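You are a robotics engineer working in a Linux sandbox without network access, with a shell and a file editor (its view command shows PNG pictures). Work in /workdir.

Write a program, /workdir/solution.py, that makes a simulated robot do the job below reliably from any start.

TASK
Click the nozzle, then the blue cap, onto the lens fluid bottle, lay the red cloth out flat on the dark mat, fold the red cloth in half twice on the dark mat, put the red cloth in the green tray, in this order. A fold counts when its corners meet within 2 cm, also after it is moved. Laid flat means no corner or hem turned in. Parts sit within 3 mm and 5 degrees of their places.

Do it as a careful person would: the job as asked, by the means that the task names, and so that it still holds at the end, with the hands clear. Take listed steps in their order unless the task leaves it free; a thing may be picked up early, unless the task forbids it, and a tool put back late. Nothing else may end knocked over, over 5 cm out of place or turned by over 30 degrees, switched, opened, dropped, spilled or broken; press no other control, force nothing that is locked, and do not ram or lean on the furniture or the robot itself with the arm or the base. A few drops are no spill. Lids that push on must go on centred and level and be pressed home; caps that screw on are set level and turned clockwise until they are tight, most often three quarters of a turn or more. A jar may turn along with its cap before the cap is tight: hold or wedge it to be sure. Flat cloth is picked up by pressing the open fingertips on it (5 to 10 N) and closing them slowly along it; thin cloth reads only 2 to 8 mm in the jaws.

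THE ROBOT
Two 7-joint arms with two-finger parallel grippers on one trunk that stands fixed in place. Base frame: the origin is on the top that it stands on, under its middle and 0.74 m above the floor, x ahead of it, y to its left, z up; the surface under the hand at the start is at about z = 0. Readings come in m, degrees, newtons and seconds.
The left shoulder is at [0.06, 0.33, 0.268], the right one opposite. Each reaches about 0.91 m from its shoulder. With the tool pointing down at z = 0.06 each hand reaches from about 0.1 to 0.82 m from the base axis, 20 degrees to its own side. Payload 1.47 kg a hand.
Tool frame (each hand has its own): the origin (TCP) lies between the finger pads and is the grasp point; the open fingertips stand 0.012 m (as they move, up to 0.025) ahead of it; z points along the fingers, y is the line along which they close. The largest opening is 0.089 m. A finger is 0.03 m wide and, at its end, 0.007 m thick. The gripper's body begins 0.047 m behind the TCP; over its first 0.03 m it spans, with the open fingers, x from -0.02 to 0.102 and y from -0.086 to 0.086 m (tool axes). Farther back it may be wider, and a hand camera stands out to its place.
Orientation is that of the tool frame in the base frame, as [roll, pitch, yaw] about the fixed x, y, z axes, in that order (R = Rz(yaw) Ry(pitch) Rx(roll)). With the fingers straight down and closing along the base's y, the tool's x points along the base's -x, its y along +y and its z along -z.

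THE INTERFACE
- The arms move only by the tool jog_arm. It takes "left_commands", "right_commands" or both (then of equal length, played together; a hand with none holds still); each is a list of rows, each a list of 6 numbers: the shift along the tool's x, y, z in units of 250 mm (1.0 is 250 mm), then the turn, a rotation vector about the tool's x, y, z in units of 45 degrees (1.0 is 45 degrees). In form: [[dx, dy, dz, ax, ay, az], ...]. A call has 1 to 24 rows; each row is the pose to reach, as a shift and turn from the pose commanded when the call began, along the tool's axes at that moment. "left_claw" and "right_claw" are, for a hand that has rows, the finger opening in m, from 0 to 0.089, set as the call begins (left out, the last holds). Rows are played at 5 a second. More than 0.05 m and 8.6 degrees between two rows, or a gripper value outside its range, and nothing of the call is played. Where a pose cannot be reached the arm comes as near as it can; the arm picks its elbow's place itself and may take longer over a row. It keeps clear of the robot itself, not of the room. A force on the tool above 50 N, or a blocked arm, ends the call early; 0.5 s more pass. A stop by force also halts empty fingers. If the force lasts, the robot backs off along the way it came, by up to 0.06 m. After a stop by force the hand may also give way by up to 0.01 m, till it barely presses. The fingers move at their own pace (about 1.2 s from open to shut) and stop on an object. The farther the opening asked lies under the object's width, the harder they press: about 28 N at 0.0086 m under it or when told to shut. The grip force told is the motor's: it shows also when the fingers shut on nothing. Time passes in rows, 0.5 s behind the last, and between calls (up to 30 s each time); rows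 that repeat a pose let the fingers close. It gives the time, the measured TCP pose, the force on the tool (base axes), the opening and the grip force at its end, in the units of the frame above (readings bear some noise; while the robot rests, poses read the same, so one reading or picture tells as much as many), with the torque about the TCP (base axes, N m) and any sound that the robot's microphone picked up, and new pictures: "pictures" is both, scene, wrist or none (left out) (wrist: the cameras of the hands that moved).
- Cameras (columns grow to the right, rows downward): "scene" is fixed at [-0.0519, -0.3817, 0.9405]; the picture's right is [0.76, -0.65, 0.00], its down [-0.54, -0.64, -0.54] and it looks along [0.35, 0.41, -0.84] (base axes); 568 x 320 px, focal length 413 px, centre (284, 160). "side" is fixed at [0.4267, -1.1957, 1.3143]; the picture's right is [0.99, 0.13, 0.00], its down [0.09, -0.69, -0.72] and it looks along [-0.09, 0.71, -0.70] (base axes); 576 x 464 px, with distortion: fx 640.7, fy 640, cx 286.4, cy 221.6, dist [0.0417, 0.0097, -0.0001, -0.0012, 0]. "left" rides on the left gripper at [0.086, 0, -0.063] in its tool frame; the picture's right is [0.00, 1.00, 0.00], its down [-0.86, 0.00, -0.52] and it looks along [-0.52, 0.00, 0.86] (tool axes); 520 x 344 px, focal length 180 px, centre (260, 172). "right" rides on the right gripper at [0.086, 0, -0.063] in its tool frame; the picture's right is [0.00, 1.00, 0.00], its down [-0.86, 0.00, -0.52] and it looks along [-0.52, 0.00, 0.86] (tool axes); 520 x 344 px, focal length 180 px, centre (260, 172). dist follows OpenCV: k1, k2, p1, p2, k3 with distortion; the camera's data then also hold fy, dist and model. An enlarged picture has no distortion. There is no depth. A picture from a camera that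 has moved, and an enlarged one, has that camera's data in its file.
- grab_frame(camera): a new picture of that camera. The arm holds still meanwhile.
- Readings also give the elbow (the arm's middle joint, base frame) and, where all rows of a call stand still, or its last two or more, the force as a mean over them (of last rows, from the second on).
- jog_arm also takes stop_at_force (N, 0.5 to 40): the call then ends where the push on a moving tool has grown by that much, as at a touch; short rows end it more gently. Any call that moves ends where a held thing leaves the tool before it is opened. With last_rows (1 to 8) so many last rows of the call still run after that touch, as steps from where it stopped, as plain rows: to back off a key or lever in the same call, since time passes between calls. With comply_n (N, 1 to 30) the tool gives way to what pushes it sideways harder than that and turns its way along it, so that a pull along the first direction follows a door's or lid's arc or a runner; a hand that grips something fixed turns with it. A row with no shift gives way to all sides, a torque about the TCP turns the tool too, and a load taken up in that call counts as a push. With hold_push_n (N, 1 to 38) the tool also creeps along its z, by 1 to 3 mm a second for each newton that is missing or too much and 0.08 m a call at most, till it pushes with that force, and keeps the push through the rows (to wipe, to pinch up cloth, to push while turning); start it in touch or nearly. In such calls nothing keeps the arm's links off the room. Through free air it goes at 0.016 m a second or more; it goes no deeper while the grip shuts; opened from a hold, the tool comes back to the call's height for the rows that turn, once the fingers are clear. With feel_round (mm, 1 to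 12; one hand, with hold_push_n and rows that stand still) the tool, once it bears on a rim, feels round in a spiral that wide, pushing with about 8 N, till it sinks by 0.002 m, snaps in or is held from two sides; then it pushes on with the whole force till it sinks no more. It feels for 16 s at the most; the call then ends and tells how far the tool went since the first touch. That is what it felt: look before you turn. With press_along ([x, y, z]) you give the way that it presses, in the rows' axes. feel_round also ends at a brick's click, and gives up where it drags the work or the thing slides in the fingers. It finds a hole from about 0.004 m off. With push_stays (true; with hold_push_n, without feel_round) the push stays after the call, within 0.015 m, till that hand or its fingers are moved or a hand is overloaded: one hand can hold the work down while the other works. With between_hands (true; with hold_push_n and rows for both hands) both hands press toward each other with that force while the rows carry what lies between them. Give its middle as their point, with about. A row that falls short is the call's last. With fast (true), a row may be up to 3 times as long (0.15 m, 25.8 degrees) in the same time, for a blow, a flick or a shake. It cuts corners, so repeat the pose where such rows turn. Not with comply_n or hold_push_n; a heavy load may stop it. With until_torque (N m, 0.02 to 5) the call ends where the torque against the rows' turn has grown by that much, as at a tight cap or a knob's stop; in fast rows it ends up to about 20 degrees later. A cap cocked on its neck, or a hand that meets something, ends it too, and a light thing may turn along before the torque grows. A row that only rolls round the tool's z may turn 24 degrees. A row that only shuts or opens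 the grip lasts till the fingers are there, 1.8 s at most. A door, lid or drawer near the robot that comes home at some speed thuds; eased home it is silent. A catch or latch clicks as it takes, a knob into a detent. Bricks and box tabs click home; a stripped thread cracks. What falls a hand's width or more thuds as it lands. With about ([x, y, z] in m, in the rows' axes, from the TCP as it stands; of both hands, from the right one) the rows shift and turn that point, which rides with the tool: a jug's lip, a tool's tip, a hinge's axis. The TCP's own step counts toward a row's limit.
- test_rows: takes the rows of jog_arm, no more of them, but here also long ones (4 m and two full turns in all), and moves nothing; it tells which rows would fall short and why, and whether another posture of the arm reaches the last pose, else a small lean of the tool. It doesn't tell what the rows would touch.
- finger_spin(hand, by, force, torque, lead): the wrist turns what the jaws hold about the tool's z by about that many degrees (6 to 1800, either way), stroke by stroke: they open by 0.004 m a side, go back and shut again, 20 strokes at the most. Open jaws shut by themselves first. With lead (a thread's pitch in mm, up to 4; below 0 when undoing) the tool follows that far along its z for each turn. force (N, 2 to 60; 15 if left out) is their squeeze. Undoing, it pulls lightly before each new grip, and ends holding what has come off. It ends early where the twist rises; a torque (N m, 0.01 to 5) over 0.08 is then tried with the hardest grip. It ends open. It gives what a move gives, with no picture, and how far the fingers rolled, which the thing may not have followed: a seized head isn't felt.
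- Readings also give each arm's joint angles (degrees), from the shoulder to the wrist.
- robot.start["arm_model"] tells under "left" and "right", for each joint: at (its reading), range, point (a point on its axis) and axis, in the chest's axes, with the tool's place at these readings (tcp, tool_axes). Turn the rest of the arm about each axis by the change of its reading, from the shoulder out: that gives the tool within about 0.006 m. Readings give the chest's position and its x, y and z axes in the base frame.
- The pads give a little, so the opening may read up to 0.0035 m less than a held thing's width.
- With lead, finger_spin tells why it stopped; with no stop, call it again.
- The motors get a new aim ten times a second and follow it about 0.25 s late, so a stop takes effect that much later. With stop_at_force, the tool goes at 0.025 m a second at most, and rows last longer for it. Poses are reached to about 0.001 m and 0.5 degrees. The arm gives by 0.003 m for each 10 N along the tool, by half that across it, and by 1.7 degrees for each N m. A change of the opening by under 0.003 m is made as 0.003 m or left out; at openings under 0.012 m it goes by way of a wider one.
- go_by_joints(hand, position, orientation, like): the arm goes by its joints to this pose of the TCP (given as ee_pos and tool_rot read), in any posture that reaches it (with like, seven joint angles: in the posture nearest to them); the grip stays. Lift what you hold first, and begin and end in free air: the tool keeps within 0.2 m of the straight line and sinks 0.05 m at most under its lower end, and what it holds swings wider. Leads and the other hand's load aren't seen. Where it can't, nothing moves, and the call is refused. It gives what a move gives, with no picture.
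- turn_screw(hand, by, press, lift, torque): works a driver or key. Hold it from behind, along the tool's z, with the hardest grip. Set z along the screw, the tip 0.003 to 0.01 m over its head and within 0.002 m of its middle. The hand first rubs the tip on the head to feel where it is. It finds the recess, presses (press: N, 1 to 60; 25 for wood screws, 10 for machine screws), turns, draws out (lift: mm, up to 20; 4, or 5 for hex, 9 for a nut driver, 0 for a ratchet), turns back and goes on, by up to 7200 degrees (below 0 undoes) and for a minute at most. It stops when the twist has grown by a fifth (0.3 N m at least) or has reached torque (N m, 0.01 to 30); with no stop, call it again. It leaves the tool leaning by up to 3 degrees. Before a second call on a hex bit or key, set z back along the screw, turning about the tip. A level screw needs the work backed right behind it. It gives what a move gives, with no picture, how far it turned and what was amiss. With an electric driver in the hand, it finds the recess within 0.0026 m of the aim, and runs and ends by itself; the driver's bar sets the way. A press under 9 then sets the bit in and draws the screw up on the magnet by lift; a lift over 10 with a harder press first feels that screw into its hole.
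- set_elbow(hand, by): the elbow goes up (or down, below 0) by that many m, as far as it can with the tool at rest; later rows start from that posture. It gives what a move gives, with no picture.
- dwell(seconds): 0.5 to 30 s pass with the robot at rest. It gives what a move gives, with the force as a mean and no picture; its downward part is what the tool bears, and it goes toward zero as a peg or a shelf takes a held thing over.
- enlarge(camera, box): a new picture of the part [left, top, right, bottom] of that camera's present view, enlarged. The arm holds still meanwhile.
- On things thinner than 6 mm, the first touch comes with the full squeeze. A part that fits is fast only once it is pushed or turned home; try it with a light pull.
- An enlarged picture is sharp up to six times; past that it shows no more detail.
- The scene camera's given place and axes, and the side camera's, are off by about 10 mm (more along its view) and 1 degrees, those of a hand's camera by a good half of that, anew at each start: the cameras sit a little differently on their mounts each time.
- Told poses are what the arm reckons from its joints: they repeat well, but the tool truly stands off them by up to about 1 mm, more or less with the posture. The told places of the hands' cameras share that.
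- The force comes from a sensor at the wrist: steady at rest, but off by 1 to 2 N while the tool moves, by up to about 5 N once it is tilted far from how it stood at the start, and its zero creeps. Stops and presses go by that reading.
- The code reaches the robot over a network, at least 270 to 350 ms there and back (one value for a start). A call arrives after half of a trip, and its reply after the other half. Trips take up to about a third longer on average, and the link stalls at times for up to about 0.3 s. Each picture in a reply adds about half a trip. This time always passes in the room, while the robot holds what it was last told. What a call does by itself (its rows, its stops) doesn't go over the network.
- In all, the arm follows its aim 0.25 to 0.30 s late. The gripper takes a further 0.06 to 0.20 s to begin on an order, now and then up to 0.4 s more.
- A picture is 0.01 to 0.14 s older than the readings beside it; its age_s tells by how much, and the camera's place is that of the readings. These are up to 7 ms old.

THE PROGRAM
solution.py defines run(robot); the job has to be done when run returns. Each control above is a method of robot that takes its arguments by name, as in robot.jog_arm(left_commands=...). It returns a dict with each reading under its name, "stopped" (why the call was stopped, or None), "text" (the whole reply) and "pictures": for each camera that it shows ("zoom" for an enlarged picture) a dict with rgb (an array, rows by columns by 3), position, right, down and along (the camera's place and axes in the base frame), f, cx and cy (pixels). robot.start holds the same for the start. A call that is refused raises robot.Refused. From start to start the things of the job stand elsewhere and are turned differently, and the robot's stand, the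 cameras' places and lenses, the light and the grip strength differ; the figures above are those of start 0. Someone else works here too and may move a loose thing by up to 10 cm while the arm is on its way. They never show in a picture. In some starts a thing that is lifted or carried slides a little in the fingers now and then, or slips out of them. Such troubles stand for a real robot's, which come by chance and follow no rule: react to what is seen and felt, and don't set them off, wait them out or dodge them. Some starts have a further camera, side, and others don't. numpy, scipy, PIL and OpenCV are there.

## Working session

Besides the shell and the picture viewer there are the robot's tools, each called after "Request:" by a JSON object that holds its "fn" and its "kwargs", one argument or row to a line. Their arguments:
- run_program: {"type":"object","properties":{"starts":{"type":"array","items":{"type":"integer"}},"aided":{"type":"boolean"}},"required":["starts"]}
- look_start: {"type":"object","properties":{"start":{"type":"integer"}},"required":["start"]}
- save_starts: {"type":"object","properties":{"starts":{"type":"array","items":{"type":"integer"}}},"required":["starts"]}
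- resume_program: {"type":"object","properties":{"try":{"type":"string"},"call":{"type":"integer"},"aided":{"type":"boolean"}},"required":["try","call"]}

Start 0 reads:
time: 0.0
left_ee_pos: [0.4615, 0.0343, 0.2431]
left_tool_rot: [-180.0, 0.0, 180.0]
left_contact_force: [0.0, 0.0, 0.0]
left_wrist_torque: [0.0, 0.0, 0.0]
left_grip_width: 0.0889
left_grasp_force: 0.0
left_joint angles: [26.1, 5.0, 10.7, 108.6, -1.0, 66.5, -143.0]
left_elbow: [0.125, 0.2871, 0.555]
right_ee_pos: [0.3753, -0.2702, 0.3238]
right_tool_rot: [180.0, 0.0, -180.0]
right_contact_force: [0.0, 0.0, 0.0]
right_wrist_torque: [0.0, 0.0, 0.0]
right_grip_width: 0.0889
right_grasp_force: 0.1
right_joint angles: [72.1, -46.5, -40.8, 127.8, -28.3, 90.6, -139.0]
right_elbow: [0.0361, -0.517, 0.499]
chest position: [0.0001, -0.0, 0.2678]
chest axes: [[1.0, 0.0004, 0.0], [-0.0004, 1.0, 0.0], [0.0, 0.0, 1.0]]
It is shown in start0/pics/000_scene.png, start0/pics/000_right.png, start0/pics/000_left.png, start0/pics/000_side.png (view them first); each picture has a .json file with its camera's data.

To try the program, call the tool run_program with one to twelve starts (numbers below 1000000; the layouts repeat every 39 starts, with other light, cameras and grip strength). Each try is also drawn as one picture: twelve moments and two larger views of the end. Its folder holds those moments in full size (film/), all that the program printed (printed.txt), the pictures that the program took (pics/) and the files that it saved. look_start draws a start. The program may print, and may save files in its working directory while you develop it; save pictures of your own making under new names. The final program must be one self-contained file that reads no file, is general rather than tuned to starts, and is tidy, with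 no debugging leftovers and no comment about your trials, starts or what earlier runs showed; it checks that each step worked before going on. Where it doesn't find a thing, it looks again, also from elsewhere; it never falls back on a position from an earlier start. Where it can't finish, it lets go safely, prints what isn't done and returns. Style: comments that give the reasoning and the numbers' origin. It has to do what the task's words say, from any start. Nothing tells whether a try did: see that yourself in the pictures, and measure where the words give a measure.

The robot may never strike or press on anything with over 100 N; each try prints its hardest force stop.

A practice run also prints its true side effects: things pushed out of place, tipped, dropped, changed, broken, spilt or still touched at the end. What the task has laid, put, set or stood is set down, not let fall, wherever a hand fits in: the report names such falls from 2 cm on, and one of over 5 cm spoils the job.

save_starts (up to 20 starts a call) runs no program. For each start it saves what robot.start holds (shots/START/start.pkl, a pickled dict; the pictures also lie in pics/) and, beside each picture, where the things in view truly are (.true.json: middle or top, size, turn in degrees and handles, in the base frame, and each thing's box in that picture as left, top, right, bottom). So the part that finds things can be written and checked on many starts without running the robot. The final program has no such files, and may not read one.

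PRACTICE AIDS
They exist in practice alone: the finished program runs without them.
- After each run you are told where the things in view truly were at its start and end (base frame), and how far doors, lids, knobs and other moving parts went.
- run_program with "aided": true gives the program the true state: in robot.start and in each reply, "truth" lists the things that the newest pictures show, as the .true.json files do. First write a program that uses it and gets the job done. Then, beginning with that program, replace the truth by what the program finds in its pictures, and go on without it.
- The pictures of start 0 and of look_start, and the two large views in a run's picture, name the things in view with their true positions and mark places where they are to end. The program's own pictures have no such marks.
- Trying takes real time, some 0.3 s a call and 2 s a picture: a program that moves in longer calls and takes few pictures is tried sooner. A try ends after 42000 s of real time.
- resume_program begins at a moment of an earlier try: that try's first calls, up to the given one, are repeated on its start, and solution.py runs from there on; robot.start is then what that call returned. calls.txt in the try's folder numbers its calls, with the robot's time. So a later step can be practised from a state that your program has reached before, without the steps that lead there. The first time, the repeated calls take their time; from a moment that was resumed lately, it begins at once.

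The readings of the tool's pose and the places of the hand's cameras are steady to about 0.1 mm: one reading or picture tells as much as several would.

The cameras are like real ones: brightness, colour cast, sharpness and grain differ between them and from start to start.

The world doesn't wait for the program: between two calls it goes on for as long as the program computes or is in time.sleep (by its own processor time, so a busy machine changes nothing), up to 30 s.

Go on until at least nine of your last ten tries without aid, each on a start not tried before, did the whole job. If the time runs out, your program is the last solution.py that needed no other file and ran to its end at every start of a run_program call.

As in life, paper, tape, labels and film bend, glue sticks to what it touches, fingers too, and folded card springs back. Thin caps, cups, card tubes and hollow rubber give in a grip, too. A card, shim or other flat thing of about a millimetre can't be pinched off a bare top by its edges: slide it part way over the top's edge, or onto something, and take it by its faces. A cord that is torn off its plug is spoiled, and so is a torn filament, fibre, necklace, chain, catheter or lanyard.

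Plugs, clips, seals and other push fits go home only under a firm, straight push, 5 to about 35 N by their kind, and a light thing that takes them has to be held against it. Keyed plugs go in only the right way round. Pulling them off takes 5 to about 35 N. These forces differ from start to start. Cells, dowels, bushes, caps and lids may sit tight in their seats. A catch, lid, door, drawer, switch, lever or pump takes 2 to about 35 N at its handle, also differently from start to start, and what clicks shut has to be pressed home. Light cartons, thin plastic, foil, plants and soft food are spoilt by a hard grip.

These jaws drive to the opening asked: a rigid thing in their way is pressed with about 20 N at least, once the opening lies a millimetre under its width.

```bash
cd /workdir; ls -laR . | head -50; cat start0/pics/*.json; nproc; free -g; python3 -V; pip list 2>/dev/null | head -80
```

```text
.:
total 16
drwxr-xr-x  4 agent agent 4096 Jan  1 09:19 .
drwxr-xr-x 22 root  root  4096 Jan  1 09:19 ..
drwxr-xr-x  2 agent agent 4096 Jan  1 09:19 pics
drwxr-xr-x  3 agent agent 4096 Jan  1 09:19 start0

./pics:
total 8
drwxr-xr-x 2 agent agent 4096 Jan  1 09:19 .
drwxr-xr-x 4 agent agent 4096 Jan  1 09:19 ..

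./start0:
total 12
drwxr-xr-x 3 agent agent 4096 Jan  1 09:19 .
drwxr-xr-x 4 agent agent 4096 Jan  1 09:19 ..
drwxr-xr-x 2 agent agent 4096 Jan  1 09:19 pics

./start0/pics:
total 1104
drwxr-xr-x 2 agent agent   4096 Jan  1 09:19 .
drwxr-xr-x 3 agent agent   4096 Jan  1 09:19 ..
-rw-r--r-- 1 agent agent    197 Jan  1  1970 000_left.json
-rw-r--r-- 1 agent agent 229193 Jan  1  1970 000_left.png
-rw-r--r-- 1 agent agent    193 Jan  1  1970 000_right.json
-rw-r--r-- 1 agent agent 210294 Jan  1  1970 000_right.png
-rw-r--r-- 1 agent agent    199 Jan  1  1970 000_scene.json
-rw-r--r-- 1 agent agent 271306 Jan  1  1970 000_scene.png
-rw-r--r-- 1 agent agent    276 Jan  1  1970 000_side.json
-rw-r--r-- 1 agent agent 386289 Jan  1  1970 000_side.png
{"position": [0.3753, 0.0351, 0.3065], "right": [-0.0002, 1.0, -0.0004], "down": [0.8559, 0.0004, 0.5171], "along": [0.5171, -0.0002, -0.8559], "f": 180.4, "cx": 260.0, "cy": 172.0, "age_s": 0.025}{"position": [0.2891, -0.2692, 0.3868], "right": [-0.0012, 1.0, 0.0], "down": [0.8556, 0.0011, 0.5177], "along": [0.5177, 0.0008, -0.8556], "f": 180.4, "cx": 260.0, "cy": 172.0, "age_s": 0.048}{"position": [-0.0519, -0.3817, 0.9405], "right": [0.7631, -0.6462, 0.0], "down": [-0.543, -0.6412, -0.5421], "along": [0.3504, 0.4137, -0.8403], "f": 412.8, "cx": 284.0, "cy": 160.0, "age_s": 0.048}{"position": [0.4267, -1.1957, 1.3143], "right": [0.9913, 0.1319, 0.0], "down": [0.0921, -0.6927, -0.7153], "along": [-0.0943, 0.709, -0.6988], "f": 640.7, "cx": 286.4, "cy": 221.6, "fy": 640.0, "dist": [0.0417, 0.0097, -0.0001, -0.0012, 0], "model": "radial", "age_s": 0.054}2
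               total        used        free      shared  buff/cache   available
Mem:               3           0           3           0           0           3
Swap:              0           0           0
Python 3.13.15
```

View /workdir/start0/pics/000_scene.png

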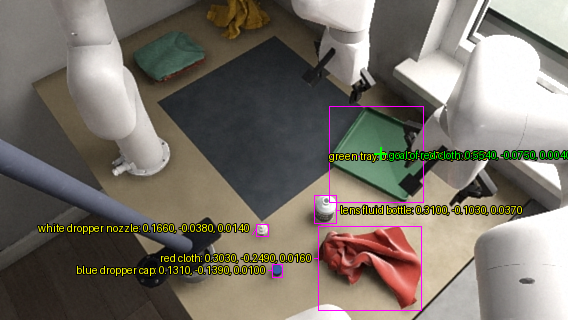

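View /workdir/start0/pics/000_right.png

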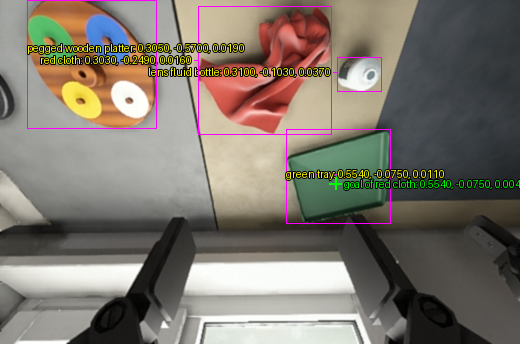

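View /workdir/start0/pics/000_left.png

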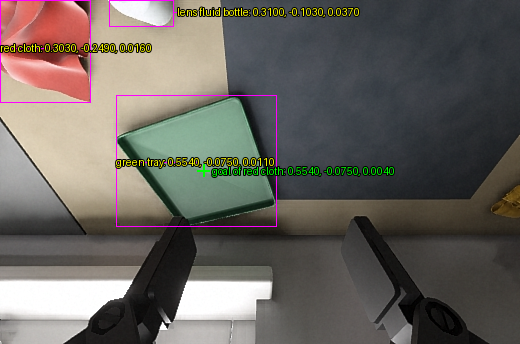

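View /workdir/start0/pics/000_side.png

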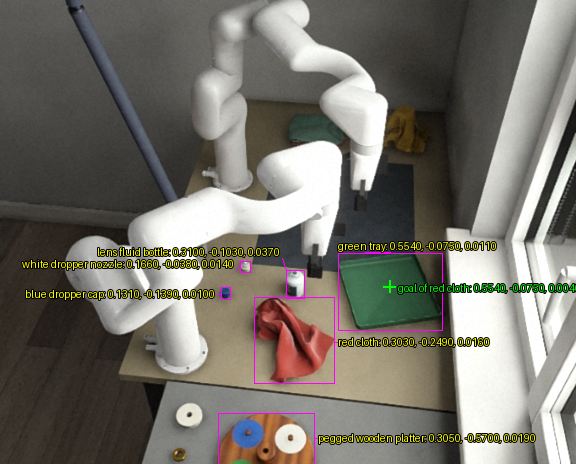

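Request:
{"fn": "save_starts", "kwargs": {
  "starts": [0,1,2,3,4,5,6,7,8,9,10,11,12,13,14,15,16,17,18,19]
}}

```text
shots/0: start.pkl, pics/000_scene.true.json, pics/000_right.true.json, pics/000_left.true.json, pics/000_side.true.json
shots/1: start.pkl, pics/000_scene.true.json, pics/000_right.true.json, pics/000_left.true.json, pics/000_side.true.json
shots/2: start.pkl, pics/000_scene.true.json, pics/000_right.true.json, pics/000_left.true.json, pics/000_side.true.json
shots/3: start.pkl, pics/000_scene.true.json, pics/000_right.true.json, pics/000_left.true.json, pics/000_side.true.json
shots/4: start.pkl, pics/000_scene.true.json, pics/000_right.true.json, pics/000_left.true.json, pics/000_side.true.json
shots/5: start.pkl, pics/000_scene.true.json, pics/000_right.true.json, pics/000_left.true.json, pics/000_side.true.json
shots/6: start.pkl, pics/000_scene.true.json, pics/000_right.true.json, pics/000_left.true.json, pics/000_side.true.json
shots/7: start.pkl, pics/000_scene.true.json, pics/000_right.true.json, pics/000_left.true.json, pics/000_side.true.json
shots/8: start.pkl, pics/000_scene.true.json, pics/000_right.true.json, pics/000_left.true.json, pics/000_side.true.json
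shots/9: start.pkl, pics/000_scene.true.json, pics/000_right.true.json, pics/000_left.true.json, pics/000_side.true.json
shots/10: start.pkl, pics/000_scene.true.json, pics/000_right.true.json, pics/000_left.true.json, pics/000_side.true.json
shots/11: start.pkl, pics/000_scene.true.json, pics/000_right.true.json, pics/000_left.true.json, pics/000_side.true.json
shots/12: start.pkl, pics/000_scene.true.json, pics/000_right.true.json, pics/000_left.true.json, pics/000_side.true.json
shots/13: start.pkl, pics/000_scene.true.json, pics/000_right.true.json, pics/000_left.true.json, pics/000_side.true.json
shots/14: start.pkl, pics/000_scene.true.json, pics/000_right.true.json, pics/000_left.true.json, pics/000_side.true.json
shots/15: start.pkl, pics/000_scene.true.json, pics/000_right.true.json, pics/000_left.true.json, pics/000_side.true.json
shots/16: start.pkl, pics/000_scene.true.json, pics/000_right.true.json, pics/000_left.true.json, pics/000_side.true.json
shots/17: start.pkl, pics/000_scene.true.json, pics/000_right.true.json, pics/000_left.true.json, pics/000_side.true.json
shots/18: start.pkl, pics/000_scene.true.json, pics/000_right.true.json, pics/000_left.true.json, pics/000_side.true.json
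shots/19: start.pkl, pics/000_scene.true.json, pics/000_right.true.json, pics/000_left.true.json, pics/000_side.true.json
```

Request:
{"fn": "save_starts", "kwargs": {
  "starts": [20,21,22,23,24,25,26,27,28,29,30,31,32,33,34,35,36,37,38,39]
}}

```text
shots/20: start.pkl, pics/000_scene.true.json, pics/000_right.true.json, pics/000_left.true.json, pics/000_side.true.json
shots/21: start.pkl, pics/000_scene.true.json, pics/000_right.true.json, pics/000_left.true.json, pics/000_side.true.json
shots/22: start.pkl, pics/000_scene.true.json, pics/000_right.true.json, pics/000_left.true.json, pics/000_side.true.json
shots/23: start.pkl, pics/000_scene.true.json, pics/000_right.true.json, pics/000_left.true.json, pics/000_side.true.json
shots/24: start.pkl, pics/000_scene.true.json, pics/000_right.true.json, pics/000_left.true.json, pics/000_side.true.json
shots/25: start.pkl, pics/000_scene.true.json, pics/000_right.true.json, pics/000_left.true.json, pics/000_side.true.json
shots/26: start.pkl, pics/000_scene.true.json, pics/000_right.true.json, pics/000_left.true.json, pics/000_side.true.json
shots/27: start.pkl, pics/000_scene.true.json, pics/000_right.true.json, pics/000_left.true.json, pics/000_side.true.json
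shots/28: start.pkl, pics/000_scene.true.json, pics/000_right.true.json, pics/000_left.true.json, pics/000_side.true.json
shots/29: start.pkl, pics/000_scene.true.json, pics/000_right.true.json, pics/000_left.true.json, pics/000_side.true.json
shots/30: start.pkl, pics/000_scene.true.json, pics/000_right.true.json, pics/000_left.true.json, pics/000_side.true.json
shots/31: start.pkl, pics/000_scene.true.json, pics/000_right.true.json, pics/000_left.true.json, pics/000_side.true.json
shots/32: start.pkl, pics/000_scene.true.json, pics/000_right.true.json, pics/000_left.true.json, pics/000_side.true.json
shots/33: start.pkl, pics/000_scene.true.json, pics/000_right.true.json, pics/000_left.true.json, pics/000_side.true.json
shots/34: start.pkl, pics/000_scene.true.json, pics/000_right.true.json, pics/000_left.true.json, pics/000_side.true.json
shots/35: start.pkl, pics/000_scene.true.json, pics/000_right.true.json, pics/000_left.true.json, pics/000_side.true.json
shots/36: start.pkl, pics/000_scene.true.json, pics/000_right.true.json, pics/000_left.true.json, pics/000_side.true.json
shots/37: start.pkl, pics/000_scene.true.json, pics/000_right.true.json, pics/000_left.true.json, pics/000_side.true.json
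shots/38: start.pkl, pics/000_scene.true.json, pics/000_right.true.json, pics/000_left.true.json, pics/000_side.true.json
shots/39: start.pkl, pics/000_scene.true.json, pics/000_right.true.json, pics/000_left.true.json, pics/000_side.true.json
```

```bash
cd /workdir; cat shots/0/pics/000_scene.true.json; echo; cat shots/0/pics/000_right.true.json; echo; python3 -c "
import pickle, numpy as np
s=pickle.load(open('shots/0/start.pkl','rb'))
for k,v in s.items():
    if k=='pictures':
        for c,p in v.items(): print(c,{a:(b if a!='rgb' else b.shape) for a,b in p.items()})
    else: print(k,v)
"
```

```text
{"time_s": 0.0, "things": [{"name": "lens fluid bottle", "centre": [0.31, -0.103, 0.037], "size": [0.048, 0.048, 0.074], "yaw": -63.0, "tilt": 0, "foot_top_z": [0.0, 0.074], "box": [314, 195, 336, 223]}, {"name": "white dropper nozzle", "centre": [0.166, -0.038, 0.014], "size": [0.027, 0.027, 0.028], "yaw": 156.0, "tilt": 0, "foot_top_z": [0.0, 0.028], "box": [256, 224, 268, 236]}, {"name": "blue dropper cap", "centre": [0.131, -0.139, 0.01], "size": [0.024, 0.024, 0.02], "yaw": -75.0, "tilt": 0, "foot_top_z": [0.0, 0.02], "box": [272, 264, 282, 277]}, {"name": "red cloth", "centre": [0.303, -0.249, 0.016], "corners": [[0.217, -0.185, 0.01], [0.283, -0.377, 0.001], [0.408, -0.309, 0.001], [0.282, -0.147, 0.008]], "top_z": 0.052, "own_corners": [[0.217, -0.185, 0.01], [0.269, -0.231, 0.001], [0.283, -0.377, 0.001], [0.428, -0.242, 0.001]], "lies_open": 0.31, "box": [318, 226, 421, 310]}, {"name": "dark mat", "top": [0.405, 0.23, 0.0], "size": [0.49, 0.44], "yaw": 90.0}, {"name": "cloth tray", "top": [0.554, -0.075, 0.004], "size": [0.216, 0.216], "yaw": -73.0}, {"name": "green tray", "centre": [0.554, -0.075, 0.011], "size": [0.222, 0.222, 0.022], "yaw": -73.0, "tilt":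 0, "foot_top_z": [0.0, 0.022], "box": [329, 106, 423, 202]}, {"name": "pegged wooden platter", "centre": [0.305, -0.57, 0.019], "size": [0.204, 0.204, 0.038], "yaw": -90.0, "tilt": 0, "foot_top_z": [0.0, 0.038]}]}
{"time_s": 0.0, "things": [{"name": "lens fluid bottle", "centre": [0.31, -0.103, 0.037], "size": [0.048, 0.048, 0.074], "yaw": -63.0, "tilt": 0, "foot_top_z": [0.0, 0.074], "box": [337, 57, 381, 91]}, {"name": "white dropper nozzle", "centre": [0.166, -0.038, 0.014], "size": [0.027, 0.027, 0.028], "yaw": 156.0, "tilt": 0, "foot_top_z": [0.0, 0.028]}, {"name": "blue dropper cap", "centre": [0.131, -0.139, 0.01], "size": [0.024, 0.024, 0.02], "yaw": -75.0, "tilt": 0, "foot_top_z": [0.0, 0.02]}, {"name": "red cloth", "centre": [0.303, -0.249, 0.016], "corners": [[0.217, -0.185, 0.01], [0.283, -0.377, 0.001], [0.408, -0.309, 0.001], [0.282, -0.147, 0.008]], "top_z": 0.052, "own_corners": [[0.217, -0.185, 0.01], [0.269, -0.231, 0.001], [0.283, -0.377, 0.001], [0.428, -0.242, 0.001]], "lies_open": 0.31, "box": [198, 6, 331, 134]}, {"name": "dark mat", "top": [0.405, 0.23, 0.0], "size": [0.49, 0.44], "yaw": 90.0}, {"name": "cloth tray", "top": [0.554, -0.075, 0.004], "size": [0.216, 0.216], "yaw": -73.0}, {"name": "green tray", "centre": [0.554, -0.075, 0.011], "size": [0.222, 0.222, 0.022], "yaw": -73.0, "tilt": 0, "foot_top_z": [0.0, 0.022], "box": [286, 129, 390, 223]}, {"name": "pegged wooden platter", "centre": [0.305, -0.57, 0.019], "size": [0.204, 0.204, 0.038], "yaw": -90.0, "tilt": 0, "foot_top_z": [0.0, 0.038], "box": [27, 0, 156, 128]}]}
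stopped None
text time: 0.0
left_ee_pos: [0.4615, 0.0343, 0.2431]
left_tool_rot: [-180.0, 0.0, 180.0]
left_contact_force: [0.0, 0.0, 0.0]
left_wrist_torque: [0.0, 0.0, 0.0]
left_grip_width: 0.0889
left_grasp_force: 0.0
left_joint angles: [26.1, 5.0, 10.7, 108.6, -1.0, 66.5, -143.0]
left_elbow: [0.125, 0.2871, 0.555]
right_ee_pos: [0.3753, -0.2702, 0.3238]
right_tool_rot: [180.0, 0.0, -180.0]
right_contact_force: [0.0, 0.0, 0.0]
right_wrist_torque: [0.0, 0.0, 0.0]
right_grip_width: 0.0889
right_grasp_force: 0.1
right_joint angles: [72.1, -46.5, -40.8, 127.8, -28.3, 90.6, -139.0]
right_elbow: [0.0361, -0.517, 0.499]
chest position: [0.0001, -0.0, 0.2678]
chest axes: [[1.0, 0.0004, 0.0], [-0.0004, 1.0, 0.0], [0.0, 0.0, 1.0]]
time 0.0
left_ee_pos [0.4615, 0.0343, 0.2431]
left_tool_rot [-180.0, 0.0, 180.0]
left_contact_force [0.0, 0.0, 0.0]
left_wrist_torque [0.0, 0.0, 0.0]
left_grip_width 0.0889
left_grasp_force 0.0
left_joint angles [26.1, 5.0, 10.7, 108.6, -1.0, 66.5, -143.0]
left_elbow [0.125, 0.2871, 0.555]
right_ee_pos [0.3753, -0.2702, 0.3238]
right_tool_rot [180.0, 0.0, -180.0]
right_contact_force [0.0, 0.0, 0.0]
right_wrist_torque [0.0, 0.0, 0.0]
right_grip_width 0.0889
right_grasp_force 0.1
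right_joint angles [72.1, -46.5, -40.8, 127.8, -28.3, 90.6, -139.0]
right_elbow [0.0361, -0.517, 0.499]
chest position [0.0001, -0.0, 0.2678]
chest axes [[1.0, 0.0004, 0.0], [-0.0004, 1.0, 0.0], [0.0, 0.0, 1.0]]
scene {'position': array([-0.0519, -0.3817,  0.9405]), 'right': array([ 0.7631, -0.6462,  0.    ]), 'down': array([-0.543 , -0.6412, -0.5421]), 'along': array([ 0.3504,  0.4137, -0.8403]), 'f': 412.8, 'cx': 284.0, 'cy': 160.0, 'age_s': 0.048, 'rgb': (320, 568, 3)}
right {'position': array([ 0.2891, -0.2692,  0.3868]), 'right': array([-0.0012,  1.    ,  0.    ]), 'down': array([0.8556, 0.0011, 0.5177]), 'along': array([ 5.177e-01,  8.000e-04, -8.556e-01]), 'f': 180.4, 'cx': 260.0, 'cy': 172.0, 'age_s': 0.048, 'rgb': (344, 520, 3)}
left {'position': array([0.3753, 0.0351, 0.3065]), 'right': array([-2.e-04,  1.e+00, -4.e-04]), 'down': array([8.559e-01, 4.000e-04, 5.171e-01]), 'along': array([ 5.171e-01, -2.000e-04, -8.559e-01]), 'f': 180.4, 'cx': 260.0, 'cy': 172.0, 'age_s': 0.025, 'rgb': (344, 520, 3)}
side {'position': array([ 0.4267, -1.1957,  1.3143]), 'right': array([0.9913, 0.1319, 0.    ]), 'down': array([ 0.0921, -0.6927, -0.7153]), 'along': array([-0.0943,  0.709 , -0.6988]), 'f': 640.7, 'cx': 286.4, 'cy': 221.6, 'fy': 640.0, 'dist': array([ 0.0417,  0.0097, -0.0001, -0.0012,  0.    ]), 'model': 'radial', 'age_s': 0.054, 'rgb': (464, 576, 3)}
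arm_model {'left': {'at': [26.07, 5.01, 10.69, 108.56, -0.96, 66.5, -142.95], 'range': [[-175.0, 175.0], [-116.0, 118.0], [-175.0, 175.0], [-3.0, 181.0], [-175.0, 175.0], [-95.0, 178.0], [-175.0, 175.0]], 'point': [[0.06, 0.33, 0.0], [0.06, 0.33, 0.0], [0.083, 0.3188, 0.2919], [0.1249, 0.2874, 0.2874], [0.4008, 0.0803, 0.222], [0.4008, 0.0803, 0.222], [0.4614, 0.0344, 0.125]], 'axis': [[0.0, 0.0, -1.0], [0.4395, 0.8983, 0.0], [-0.0784, 0.0384, -0.9962], [0.5978, 0.8015, -0.0162], [-0.7313, 0.5535, 0.3984], [0.6032, 0.7976, -0.0008], [0.0002, 0.0008, 1.0]], 'slides': [False, False, False, False, False, False, False], 'tcp': [0.4613, 0.0342, -0.0248], 'tool_axes': [[-1.0, 0.001, 0.0002], [0.001, 1.0, -0.0008], [-0.0002, -0.0008, -1.0]]}, 'right': {'at': [72.11, -46.46, -40.84, 127.81, -28.33, 90.62, -139.01], 'range': [[-175.0, 175.0], [-116.0, 118.0], [-175.0, 175.0], [-3.0, 181.0], [-175.0, 175.0], [-95.0, 178.0], [-175.0, 175.0]], 'point': [[0.06, -0.33, 0.0], [0.06, -0.33, 0.0], [-0.0052, -0.5321, 0.2019], [0.0358, -0.5166, 0.2307], [0.3178, -0.3202, 0.3027], [0.3178, -0.3202, 0.3027], [0.3753, -0.2704, 0.2057]], 'axis': [[0.0, 0.0, 1.0], [-0.9516, 0.3072, 0.0], [-0.2227, -0.6898, 0.6889], [-0.5816, 0.6611, 0.474], [0.7547, 0.656, 0.0111], [-0.656, 0.7547, -0.0006], [0.0005, -0.0004, -1.0]], 'slides': [False, False, False, False, False, False, False], 'tcp': [0.3753, -0.2704, 0.0559], 'tool_axes': [[-1.0, -0.0002, -0.0005], [-0.0002, 1.0, -0.0004], [0.0005, -0.0004, -1.0]]}}
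```

```bash
cd /workdir; mkdir -p tools views; cat > tools/mont.py <<'E'
import pickle, numpy as np, cv2, sys, json
def load(n): return pickle.load(open(f'/workdir/shots/{n}/start.pkl','rb'))
if __name__=='__main__':
    cam=sys.argv[1]; a,b=int(sys.argv[2]),int(sys.argv[3])
    ims=[]
    for n in range(a,b):
        s=load(n)
        if cam in s['pictures']:
            im=s['pictures'][cam]['rgb'][:,:,::-1].copy()
        else: im=np.zeros((320,568,3),np.uint8)
        im=cv2.resize(im,(568,int(568*im.shape[0]/im.shape[1])))
        cv2.putText(im,str(n),(5,20),0,0.7,(0,255,255),2)
        ims.append(im)
    h=max(i.shape[0] for i in ims)
    ims=[np.pad(i,((0,h-i.shape[0]),(0,0),(0,0))) for i in ims]
    while len(ims)%3: ims.append(np.zeros_like(ims[0]))
    cv2.imwrite(f'/workdir/views/m_{cam}_{a}.png',np.vstack([np.hstack(ims[i:i+3]) for i in range(0,len(ims),3)]))
E
for a in 0 12 24; do python3 tools/mont.py scene $a $((a+12)); done; python3 tools/mont.py scene 36 40
python3 - <<'E'
import json,pickle,glob
for n in range(40):
    s=pickle.load(open(f'/workdir/shots/{n}/start.pkl','rb'))
    T={}
    for f in glob.glob(f'/workdir/shots/{n}/pics/*.true.json'):
        for t in json.load(open(f))['things']: T[t['name']]=t
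    def g(k):
        t=T.get(k)
        if not t: return None
        return t
    b,no,c,cl,m,tr=[g(k) for k in ['lens fluid bottle','white dropper nozzle','blue dropper cap','red cloth','dark mat','green tray']]
    print(n,'B',b['centre'][:2],b['size'][1:],'N',no['centre'][:2],no['size'][1:],no['tilt'],'C',c['centre'][:2],c['size'][1:],c['tilt'],'CL',cl['centre'][:2],cl['top_z'],cl['lies_open'],'M',m['top'],m['size'],m['yaw'],'T',tr['centre'][:2],tr['size'][1:],tr['yaw'],'side' in s['pictures'])
E
```

```text
0 B [0.31, -0.103] [0.048, 0.074] N [0.166, -0.038] [0.027, 0.028] 0 C [0.131, -0.139] [0.024, 0.02] 0 CL [0.303, -0.249] 0.052 0.31 M [0.405, 0.23, 0.0] [0.49, 0.44] 90.0 T [0.554, -0.075] [0.222, 0.022] -73.0 True
1 B [0.261, -0.082] [0.048, 0.074] N [0.107, 0.08] [0.027, 0.028] 0 C [0.266, -0.152] [0.024, 0.02] 0 CL [0.202, -0.256] 0.045 0.29 M [0.355, 0.23, 0.0] [0.49, 0.44] 90.0 T [0.499, -0.165] [0.222, 0.022] -78.0 True
2 B [0.338, -0.168] [0.048, 0.074] N [0.229, -0.148] [0.027, 0.028] 0 C [0.201, -0.196] [0.024, 0.02] 0 CL [0.278, -0.351] 0.055 0.29 M [0.405, 0.13, 0.0] [0.49, 0.44] 90.0 T [0.564, -0.263] [0.222, 0.022] -82.0 True
3 B [0.364, -0.093] [0.048, 0.074] N [0.146, -0.059] [0.027, 0.028] 0 C [0.216, -0.139] [0.024, 0.02] 0 CL [0.258, -0.297] 0.047 0.31 M [0.405, 0.18, 0.0] [0.49, 0.44] 90.0 T [0.601, -0.198] [0.222, 0.022] -91.0 True
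4 B [0.334, -0.086] [0.048, 0.074] N [0.213, -0.155] [0.027, 0.028] 0 C [0.15, -0.017] [0.024, 0.02] 0 CL [0.255, -0.299] 0.053 0.28 M [0.405, 0.18, 0.0] [0.49, 0.44] 90.0 T [0.546, -0.214] [0.222, 0.022] -85.0 True
5 B [0.129, 0.038] [0.048, 0.074] N [0.327, -0.136] [0.027, 0.028] 0 C [0.128, -0.04] [0.024, 0.02] 0 CL [0.27, -0.279] 0.049 0.28 M [0.405, 0.18, 0.0] [0.49, 0.44] 90.0 T [0.523, -0.09] [0.222, 0.022] -84.0 True
6 B [0.087, -0.083] [0.048, 0.074] N [0.427, -0.238] [0.027, 0.028] 0 C [0.332, -0.188] [0.024, 0.02] 0 CL [0.278, -0.404] 0.055 0.29 M [0.405, 0.08, 0.0] [0.49, 0.44] 90.0 T [0.594, -0.203] [0.222, 0.022] -88.0 True
7 B [0.282, -0.086] [0.048, 0.074] N [0.219, -0.109] [0.027, 0.028] 0 C [0.157, -0.174] [0.024, 0.02] 0 CL [0.253, -0.299] 0.052 0.31 M [0.355, 0.18, 0.0] [0.49, 0.44] 90.0 T [0.527, -0.219] [0.222, 0.022] -115.0 True
8 B [0.139, -0.046] [0.048, 0.074] N [0.318, -0.096] [0.027, 0.028] 0 C [0.101, -0.147] [0.024, 0.02] 0 CL [0.303, -0.299] 0.052 0.31 M [0.405, 0.18, 0.0] [0.49, 0.44] 90.0 T [0.548, -0.124] [0.222, 0.022] -74.0 True
9 B [0.299, -0.079] [0.048, 0.074] N [0.197, -0.188] [0.027, 0.028] 0 C [0.156, -0.074] [0.024, 0.02] 0 CL [0.264, -0.3] 0.045 0.32 M [0.405, 0.18, 0.0] [0.49, 0.44] 90.0 T [0.584, -0.097] [0.222, 0.022] -70.0 True
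10 B [0.244, -0.098] [0.048, 0.074] N [0.056, -0.167] [0.027, 0.028] 0 C [0.172, -0.03] [0.024, 0.02] 0 CL [0.238, -0.243] 0.061 0.31 M [0.355, 0.23, 0.0] [0.49, 0.44] 90.0 T [0.526, -0.136] [0.222, 0.022] -94.0 True
11 B [0.405, -0.056] [0.048, 0.074] N [0.264, -0.058] [0.027, 0.028] 0 C [0.316, -0.09] [0.024, 0.02] 0 CL [0.303, -0.249] 0.052 0.31 M [0.405, 0.23, 0.0] [0.49, 0.44] 90.0 T [0.576, -0.104] [0.222, 0.022] -89.0 True
12 B [0.277, -0.048] [0.048, 0.074] N [0.088, -0.145] [0.027, 0.028] 0 C [0.262, -0.133] [0.024, 0.02] 0 CL [0.252, -0.249] 0.052 0.3 M [0.355, 0.23, 0.0] [0.49, 0.44] 90.0 T [0.472, -0.157] [0.222, 0.022] -85.0 True
13 B [0.074, -0.145] [0.048, 0.074] N [0.221, -0.095] [0.027, 0.028] 0 C [0.138, -0.162] [0.024, 0.02] 0 CL [0.253, -0.249] 0.052 0.31 M [0.355, 0.23, 0.0] [0.49, 0.44] 90.0 T [0.546, -0.085] [0.222, 0.022] -80.0 True
14 B [0.359, -0.193] [0.048, 0.074] N [0.349, -0.125] [0.027, 0.028] 0 C [0.094, -0.091] [0.024, 0.02] 0 CL [0.303, -0.299] 0.052 0.31 M [0.405, 0.18, 0.0] [0.49, 0.44] 90.0 T [0.564, -0.127] [0.222, 0.022] -91.0 True
15 B [0.134, -0.22] [0.048, 0.074] N [0.225, -0.201] [0.027, 0.028] 0 C [0.09, -0.108] [0.024, 0.02] 0 CL [0.253, -0.349] 0.052 0.31 M [0.355, 0.13, 0.0] [0.49, 0.44] 90.0 T [0.478, -0.17] [0.222, 0.022] -106.0 True
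16 B [0.319, -0.033] [0.048, 0.074] N [0.147, 0.013] [0.027, 0.028] 0 C [0.145, -0.074] [0.024, 0.02] 0 CL [0.266, -0.246] 0.05 0.33 M [0.405, 0.23, 0.0] [0.49, 0.44] 90.0 T [0.571, -0.143] [0.222, 0.022] -63.0 True
17 B [0.287, -0.046] [0.048, 0.074] N [0.144, -0.125] [0.027, 0.028] 0 C [0.267, -0.127] [0.024, 0.02] 0 CL [0.223, -0.238] 0.054 0.3 M [0.355, 0.23, 0.0] [0.49, 0.44] 90.0 T [0.506, -0.099] [0.222, 0.022] -64.0 True
18 B [0.341, -0.112] [0.048, 0.074] N [0.18, -0.125] [0.027, 0.028] 0 C [0.226, -0.144] [0.024, 0.02] 0 CL [0.303, -0.299] 0.052 0.31 M [0.405, 0.18, 0.0] [0.49, 0.44] 90.0 T [0.546, -0.173] [0.222, 0.022] -80.0 True
19 B [0.21, -0.084] [0.048, 0.074] N [0.317, -0.089] [0.027, 0.028] 0 C [0.065, -0.077] [0.024, 0.02] 0 CL [0.282, -0.295] 0.057 0.31 M [0.405, 0.18, 0.0] [0.49, 0.44] 90.0 T [0.569, -0.175] [0.222, 0.022] -67.0 True
20 B [0.197, -0.103] [0.048, 0.074] N [0.064, 0.121] [0.027, 0.028] 0 C [0.327, -0.097] [0.024, 0.02] 0 CL [0.253, -0.249] 0.052 0.31 M [0.355, 0.23, 0.0] [0.49, 0.44] 90.0 T [0.495, -0.1] [0.222, 0.022] -78.0 True
21 B [0.028, -0.099] [0.048, 0.074] N [0.317, -0.109] [0.027, 0.028] 0 C [0.2, -0.09] [0.024, 0.02] 0 CL [0.266, -0.307] 0.058 0.3 M [0.405, 0.18, 0.0] [0.49, 0.44] 90.0 T [0.546, -0.159] [0.222, 0.022] -110.0 True
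22 B [0.323, -0.135] [0.048, 0.074] N [0.348, -0.072] [0.027, 0.028] 0 C [0.226, -0.105] [0.024, 0.02] 0 CL [0.261, -0.256] 0.055 0.28 M [0.405, 0.23, 0.0] [0.49, 0.44] 90.0 T [0.514, -0.052] [0.222, 0.022] -93.0 True
23 B [0.256, -0.204] [0.048, 0.074] N [0.064, -0.095] [0.027, 0.028] 0 C [0.098, -0.164] [0.024, 0.02] 0 CL [0.302, -0.399] 0.052 0.3 M [0.405, 0.08, 0.0] [0.49, 0.44] 90.0 T [0.528, -0.346] [0.222, 0.022] -90.0 True
24 B [0.247, -0.057] [0.048, 0.074] N [0.322, -0.168] [0.027, 0.028] 0 C [0.092, -0.081] [0.024, 0.02] 0 CL [0.253, -0.249] 0.052 0.31 M [0.355, 0.23, 0.0] [0.49, 0.44] 90.0 T [0.515, -0.084] [0.222, 0.022] -56.0 True
25 B [0.306, -0.036] [0.048, 0.074] N [0.059, 0.089] [0.027, 0.028] 0 C [0.316, -0.115] [0.024, 0.02] 0 CL [0.221, -0.227] 0.06 0.28 M [0.355, 0.23, 0.0] [0.49, 0.44] 90.0 T [0.515, -0.124] [0.222, 0.022] -70.0 True
26 B [0.131, -0.023] [0.048, 0.074] N [0.32, -0.08] [0.027, 0.028] 0 C [0.187, -0.176] [0.024, 0.02] 0 CL [0.303, -0.299] 0.052 0.31 M [0.405, 0.18, 0.0] [0.49, 0.44] 90.0 T [0.537, -0.179] [0.222, 0.022] -77.0 True
27 B [0.23, -0.03] [0.048, 0.074] N [0.295, -0.141] [0.027, 0.028] 0 C [0.124, 0.036] [0.024, 0.02] 0 CL [0.22, -0.261] 0.053 0.27 M [0.355, 0.23, 0.0] [0.49, 0.44] 90.0 T [0.497, -0.106] [0.222, 0.022] -69.0 True
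28 B [0.222, -0.048] [0.048, 0.074] N [0.257, -0.113] [0.027, 0.028] 0 C [0.113, -0.085] [0.024, 0.02] 0 CL [0.253, -0.249] 0.052 0.31 M [0.355, 0.23, 0.0] [0.49, 0.44] 90.0 T [0.527, -0.166] [0.222, 0.022] -95.0 True
29 B [0.087, -0.147] [0.048, 0.074] N [0.325, -0.24] [0.027, 0.028] 0 C [0.072, -0.045] [0.024, 0.02] 0 CL [0.272, -0.413] 0.055 0.33 M [0.405, 0.08, 0.0] [0.49, 0.44] 90.0 T [0.539, -0.22] [0.222, 0.022] -111.0 True
30 B [0.123, -0.231] [0.048, 0.074] N [0.243, -0.155] [0.027, 0.028] 0 C [0.093, -0.019] [0.024, 0.02] 0 CL [0.27, -0.357] 0.052 0.22 M [0.405, 0.13, 0.0] [0.49, 0.44] 90.0 T [0.446, -0.148] [0.222, 0.022] -100.0 True
31 B [0.098, 0.026] [0.048, 0.074] N [0.296, -0.107] [0.027, 0.028] 0 C [0.172, -0.053] [0.024, 0.02] 0 CL [0.258, -0.307] 0.049 0.27 M [0.405, 0.18, 0.0] [0.49, 0.44] 90.0 T [0.543, -0.151] [0.222, 0.022] -98.0 True
32 B [0.325, -0.105] [0.048, 0.074] N [0.085, -0.093] [0.027, 0.028] 0 C [0.314, -0.189] [0.024, 0.02] 0 CL [0.303, -0.299] 0.052 0.31 M [0.405, 0.18, 0.0] [0.49, 0.44] 90.0 T [0.538, -0.159] [0.222, 0.022] -99.0 True
33 B [0.121, -0.115] [0.048, 0.074] N [0.272, -0.083] [0.027, 0.028] 0 C [0.169, -0.054] [0.024, 0.02] 0 CL [0.303, -0.299] 0.052 0.31 M [0.405, 0.18, 0.0] [0.49, 0.44] 90.0 T [0.574, -0.094] [0.222, 0.022] -107.0 True
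34 B [0.283, -0.112] [0.048, 0.074] N [0.097, 0.067] [0.027, 0.028] 0 C [0.157, -0.095] [0.024, 0.02] 0 CL [0.22, -0.252] 0.047 0.29 M [0.355, 0.23, 0.0] [0.49, 0.44] 90.0 T [0.509, -0.05] [0.222, 0.022] -110.0 True
35 B [0.37, -0.113] [0.048, 0.074] N [0.28, -0.042] [0.027, 0.028] 0 C [0.242, -0.115] [0.024, 0.02] 0 CL [0.271, -0.26] 0.055 0.31 M [0.405, 0.23, 0.0] [0.49, 0.44] 90.0 T [0.572, -0.104] [0.222, 0.022] -72.0 True
36 B [0.385, -0.124] [0.048, 0.074] N [0.111, -0.026] [0.027, 0.028] 0 C [0.329, -0.202] [0.024, 0.02] 0 CL [0.282, -0.301] 0.052 0.33 M [0.405, 0.18, 0.0] [0.49, 0.44] 90.0 T [0.58, -0.223] [0.222, 0.022] -87.0 True
37 B [0.319, -0.064] [0.048, 0.074] N [0.175, -0.124] [0.027, 0.028] 0 C [0.09, 0.076] [0.024, 0.02] 0 CL [0.303, -0.249] 0.052 0.31 M [0.405, 0.23, 0.0] [0.49, 0.44] 90.0 T [0.599, -0.119] [0.222, 0.022] -83.0 True
38 B [0.168, -0.115] [0.048, 0.074] N [0.365, -0.062] [0.027, 0.028] 0 C [0.271, -0.108] [0.024, 0.02] 0 CL [0.303, -0.249] 0.052 0.31 M [0.405, 0.23, 0.0] [0.49, 0.44] 90.0 T [0.586, -0.086] [0.222, 0.022] -80.0 True
39 B [0.31, -0.103] [0.048, 0.074] N [0.166, -0.038] [0.027, 0.028] 0 C [0.131, -0.139] [0.024, 0.02] 0 CL [0.303, -0.249] 0.052 0.31 M [0.405, 0.23, 0.0] [0.49, 0.44] 90.0 T [0.554, -0.075] [0.222, 0.022] -73.0 True
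```

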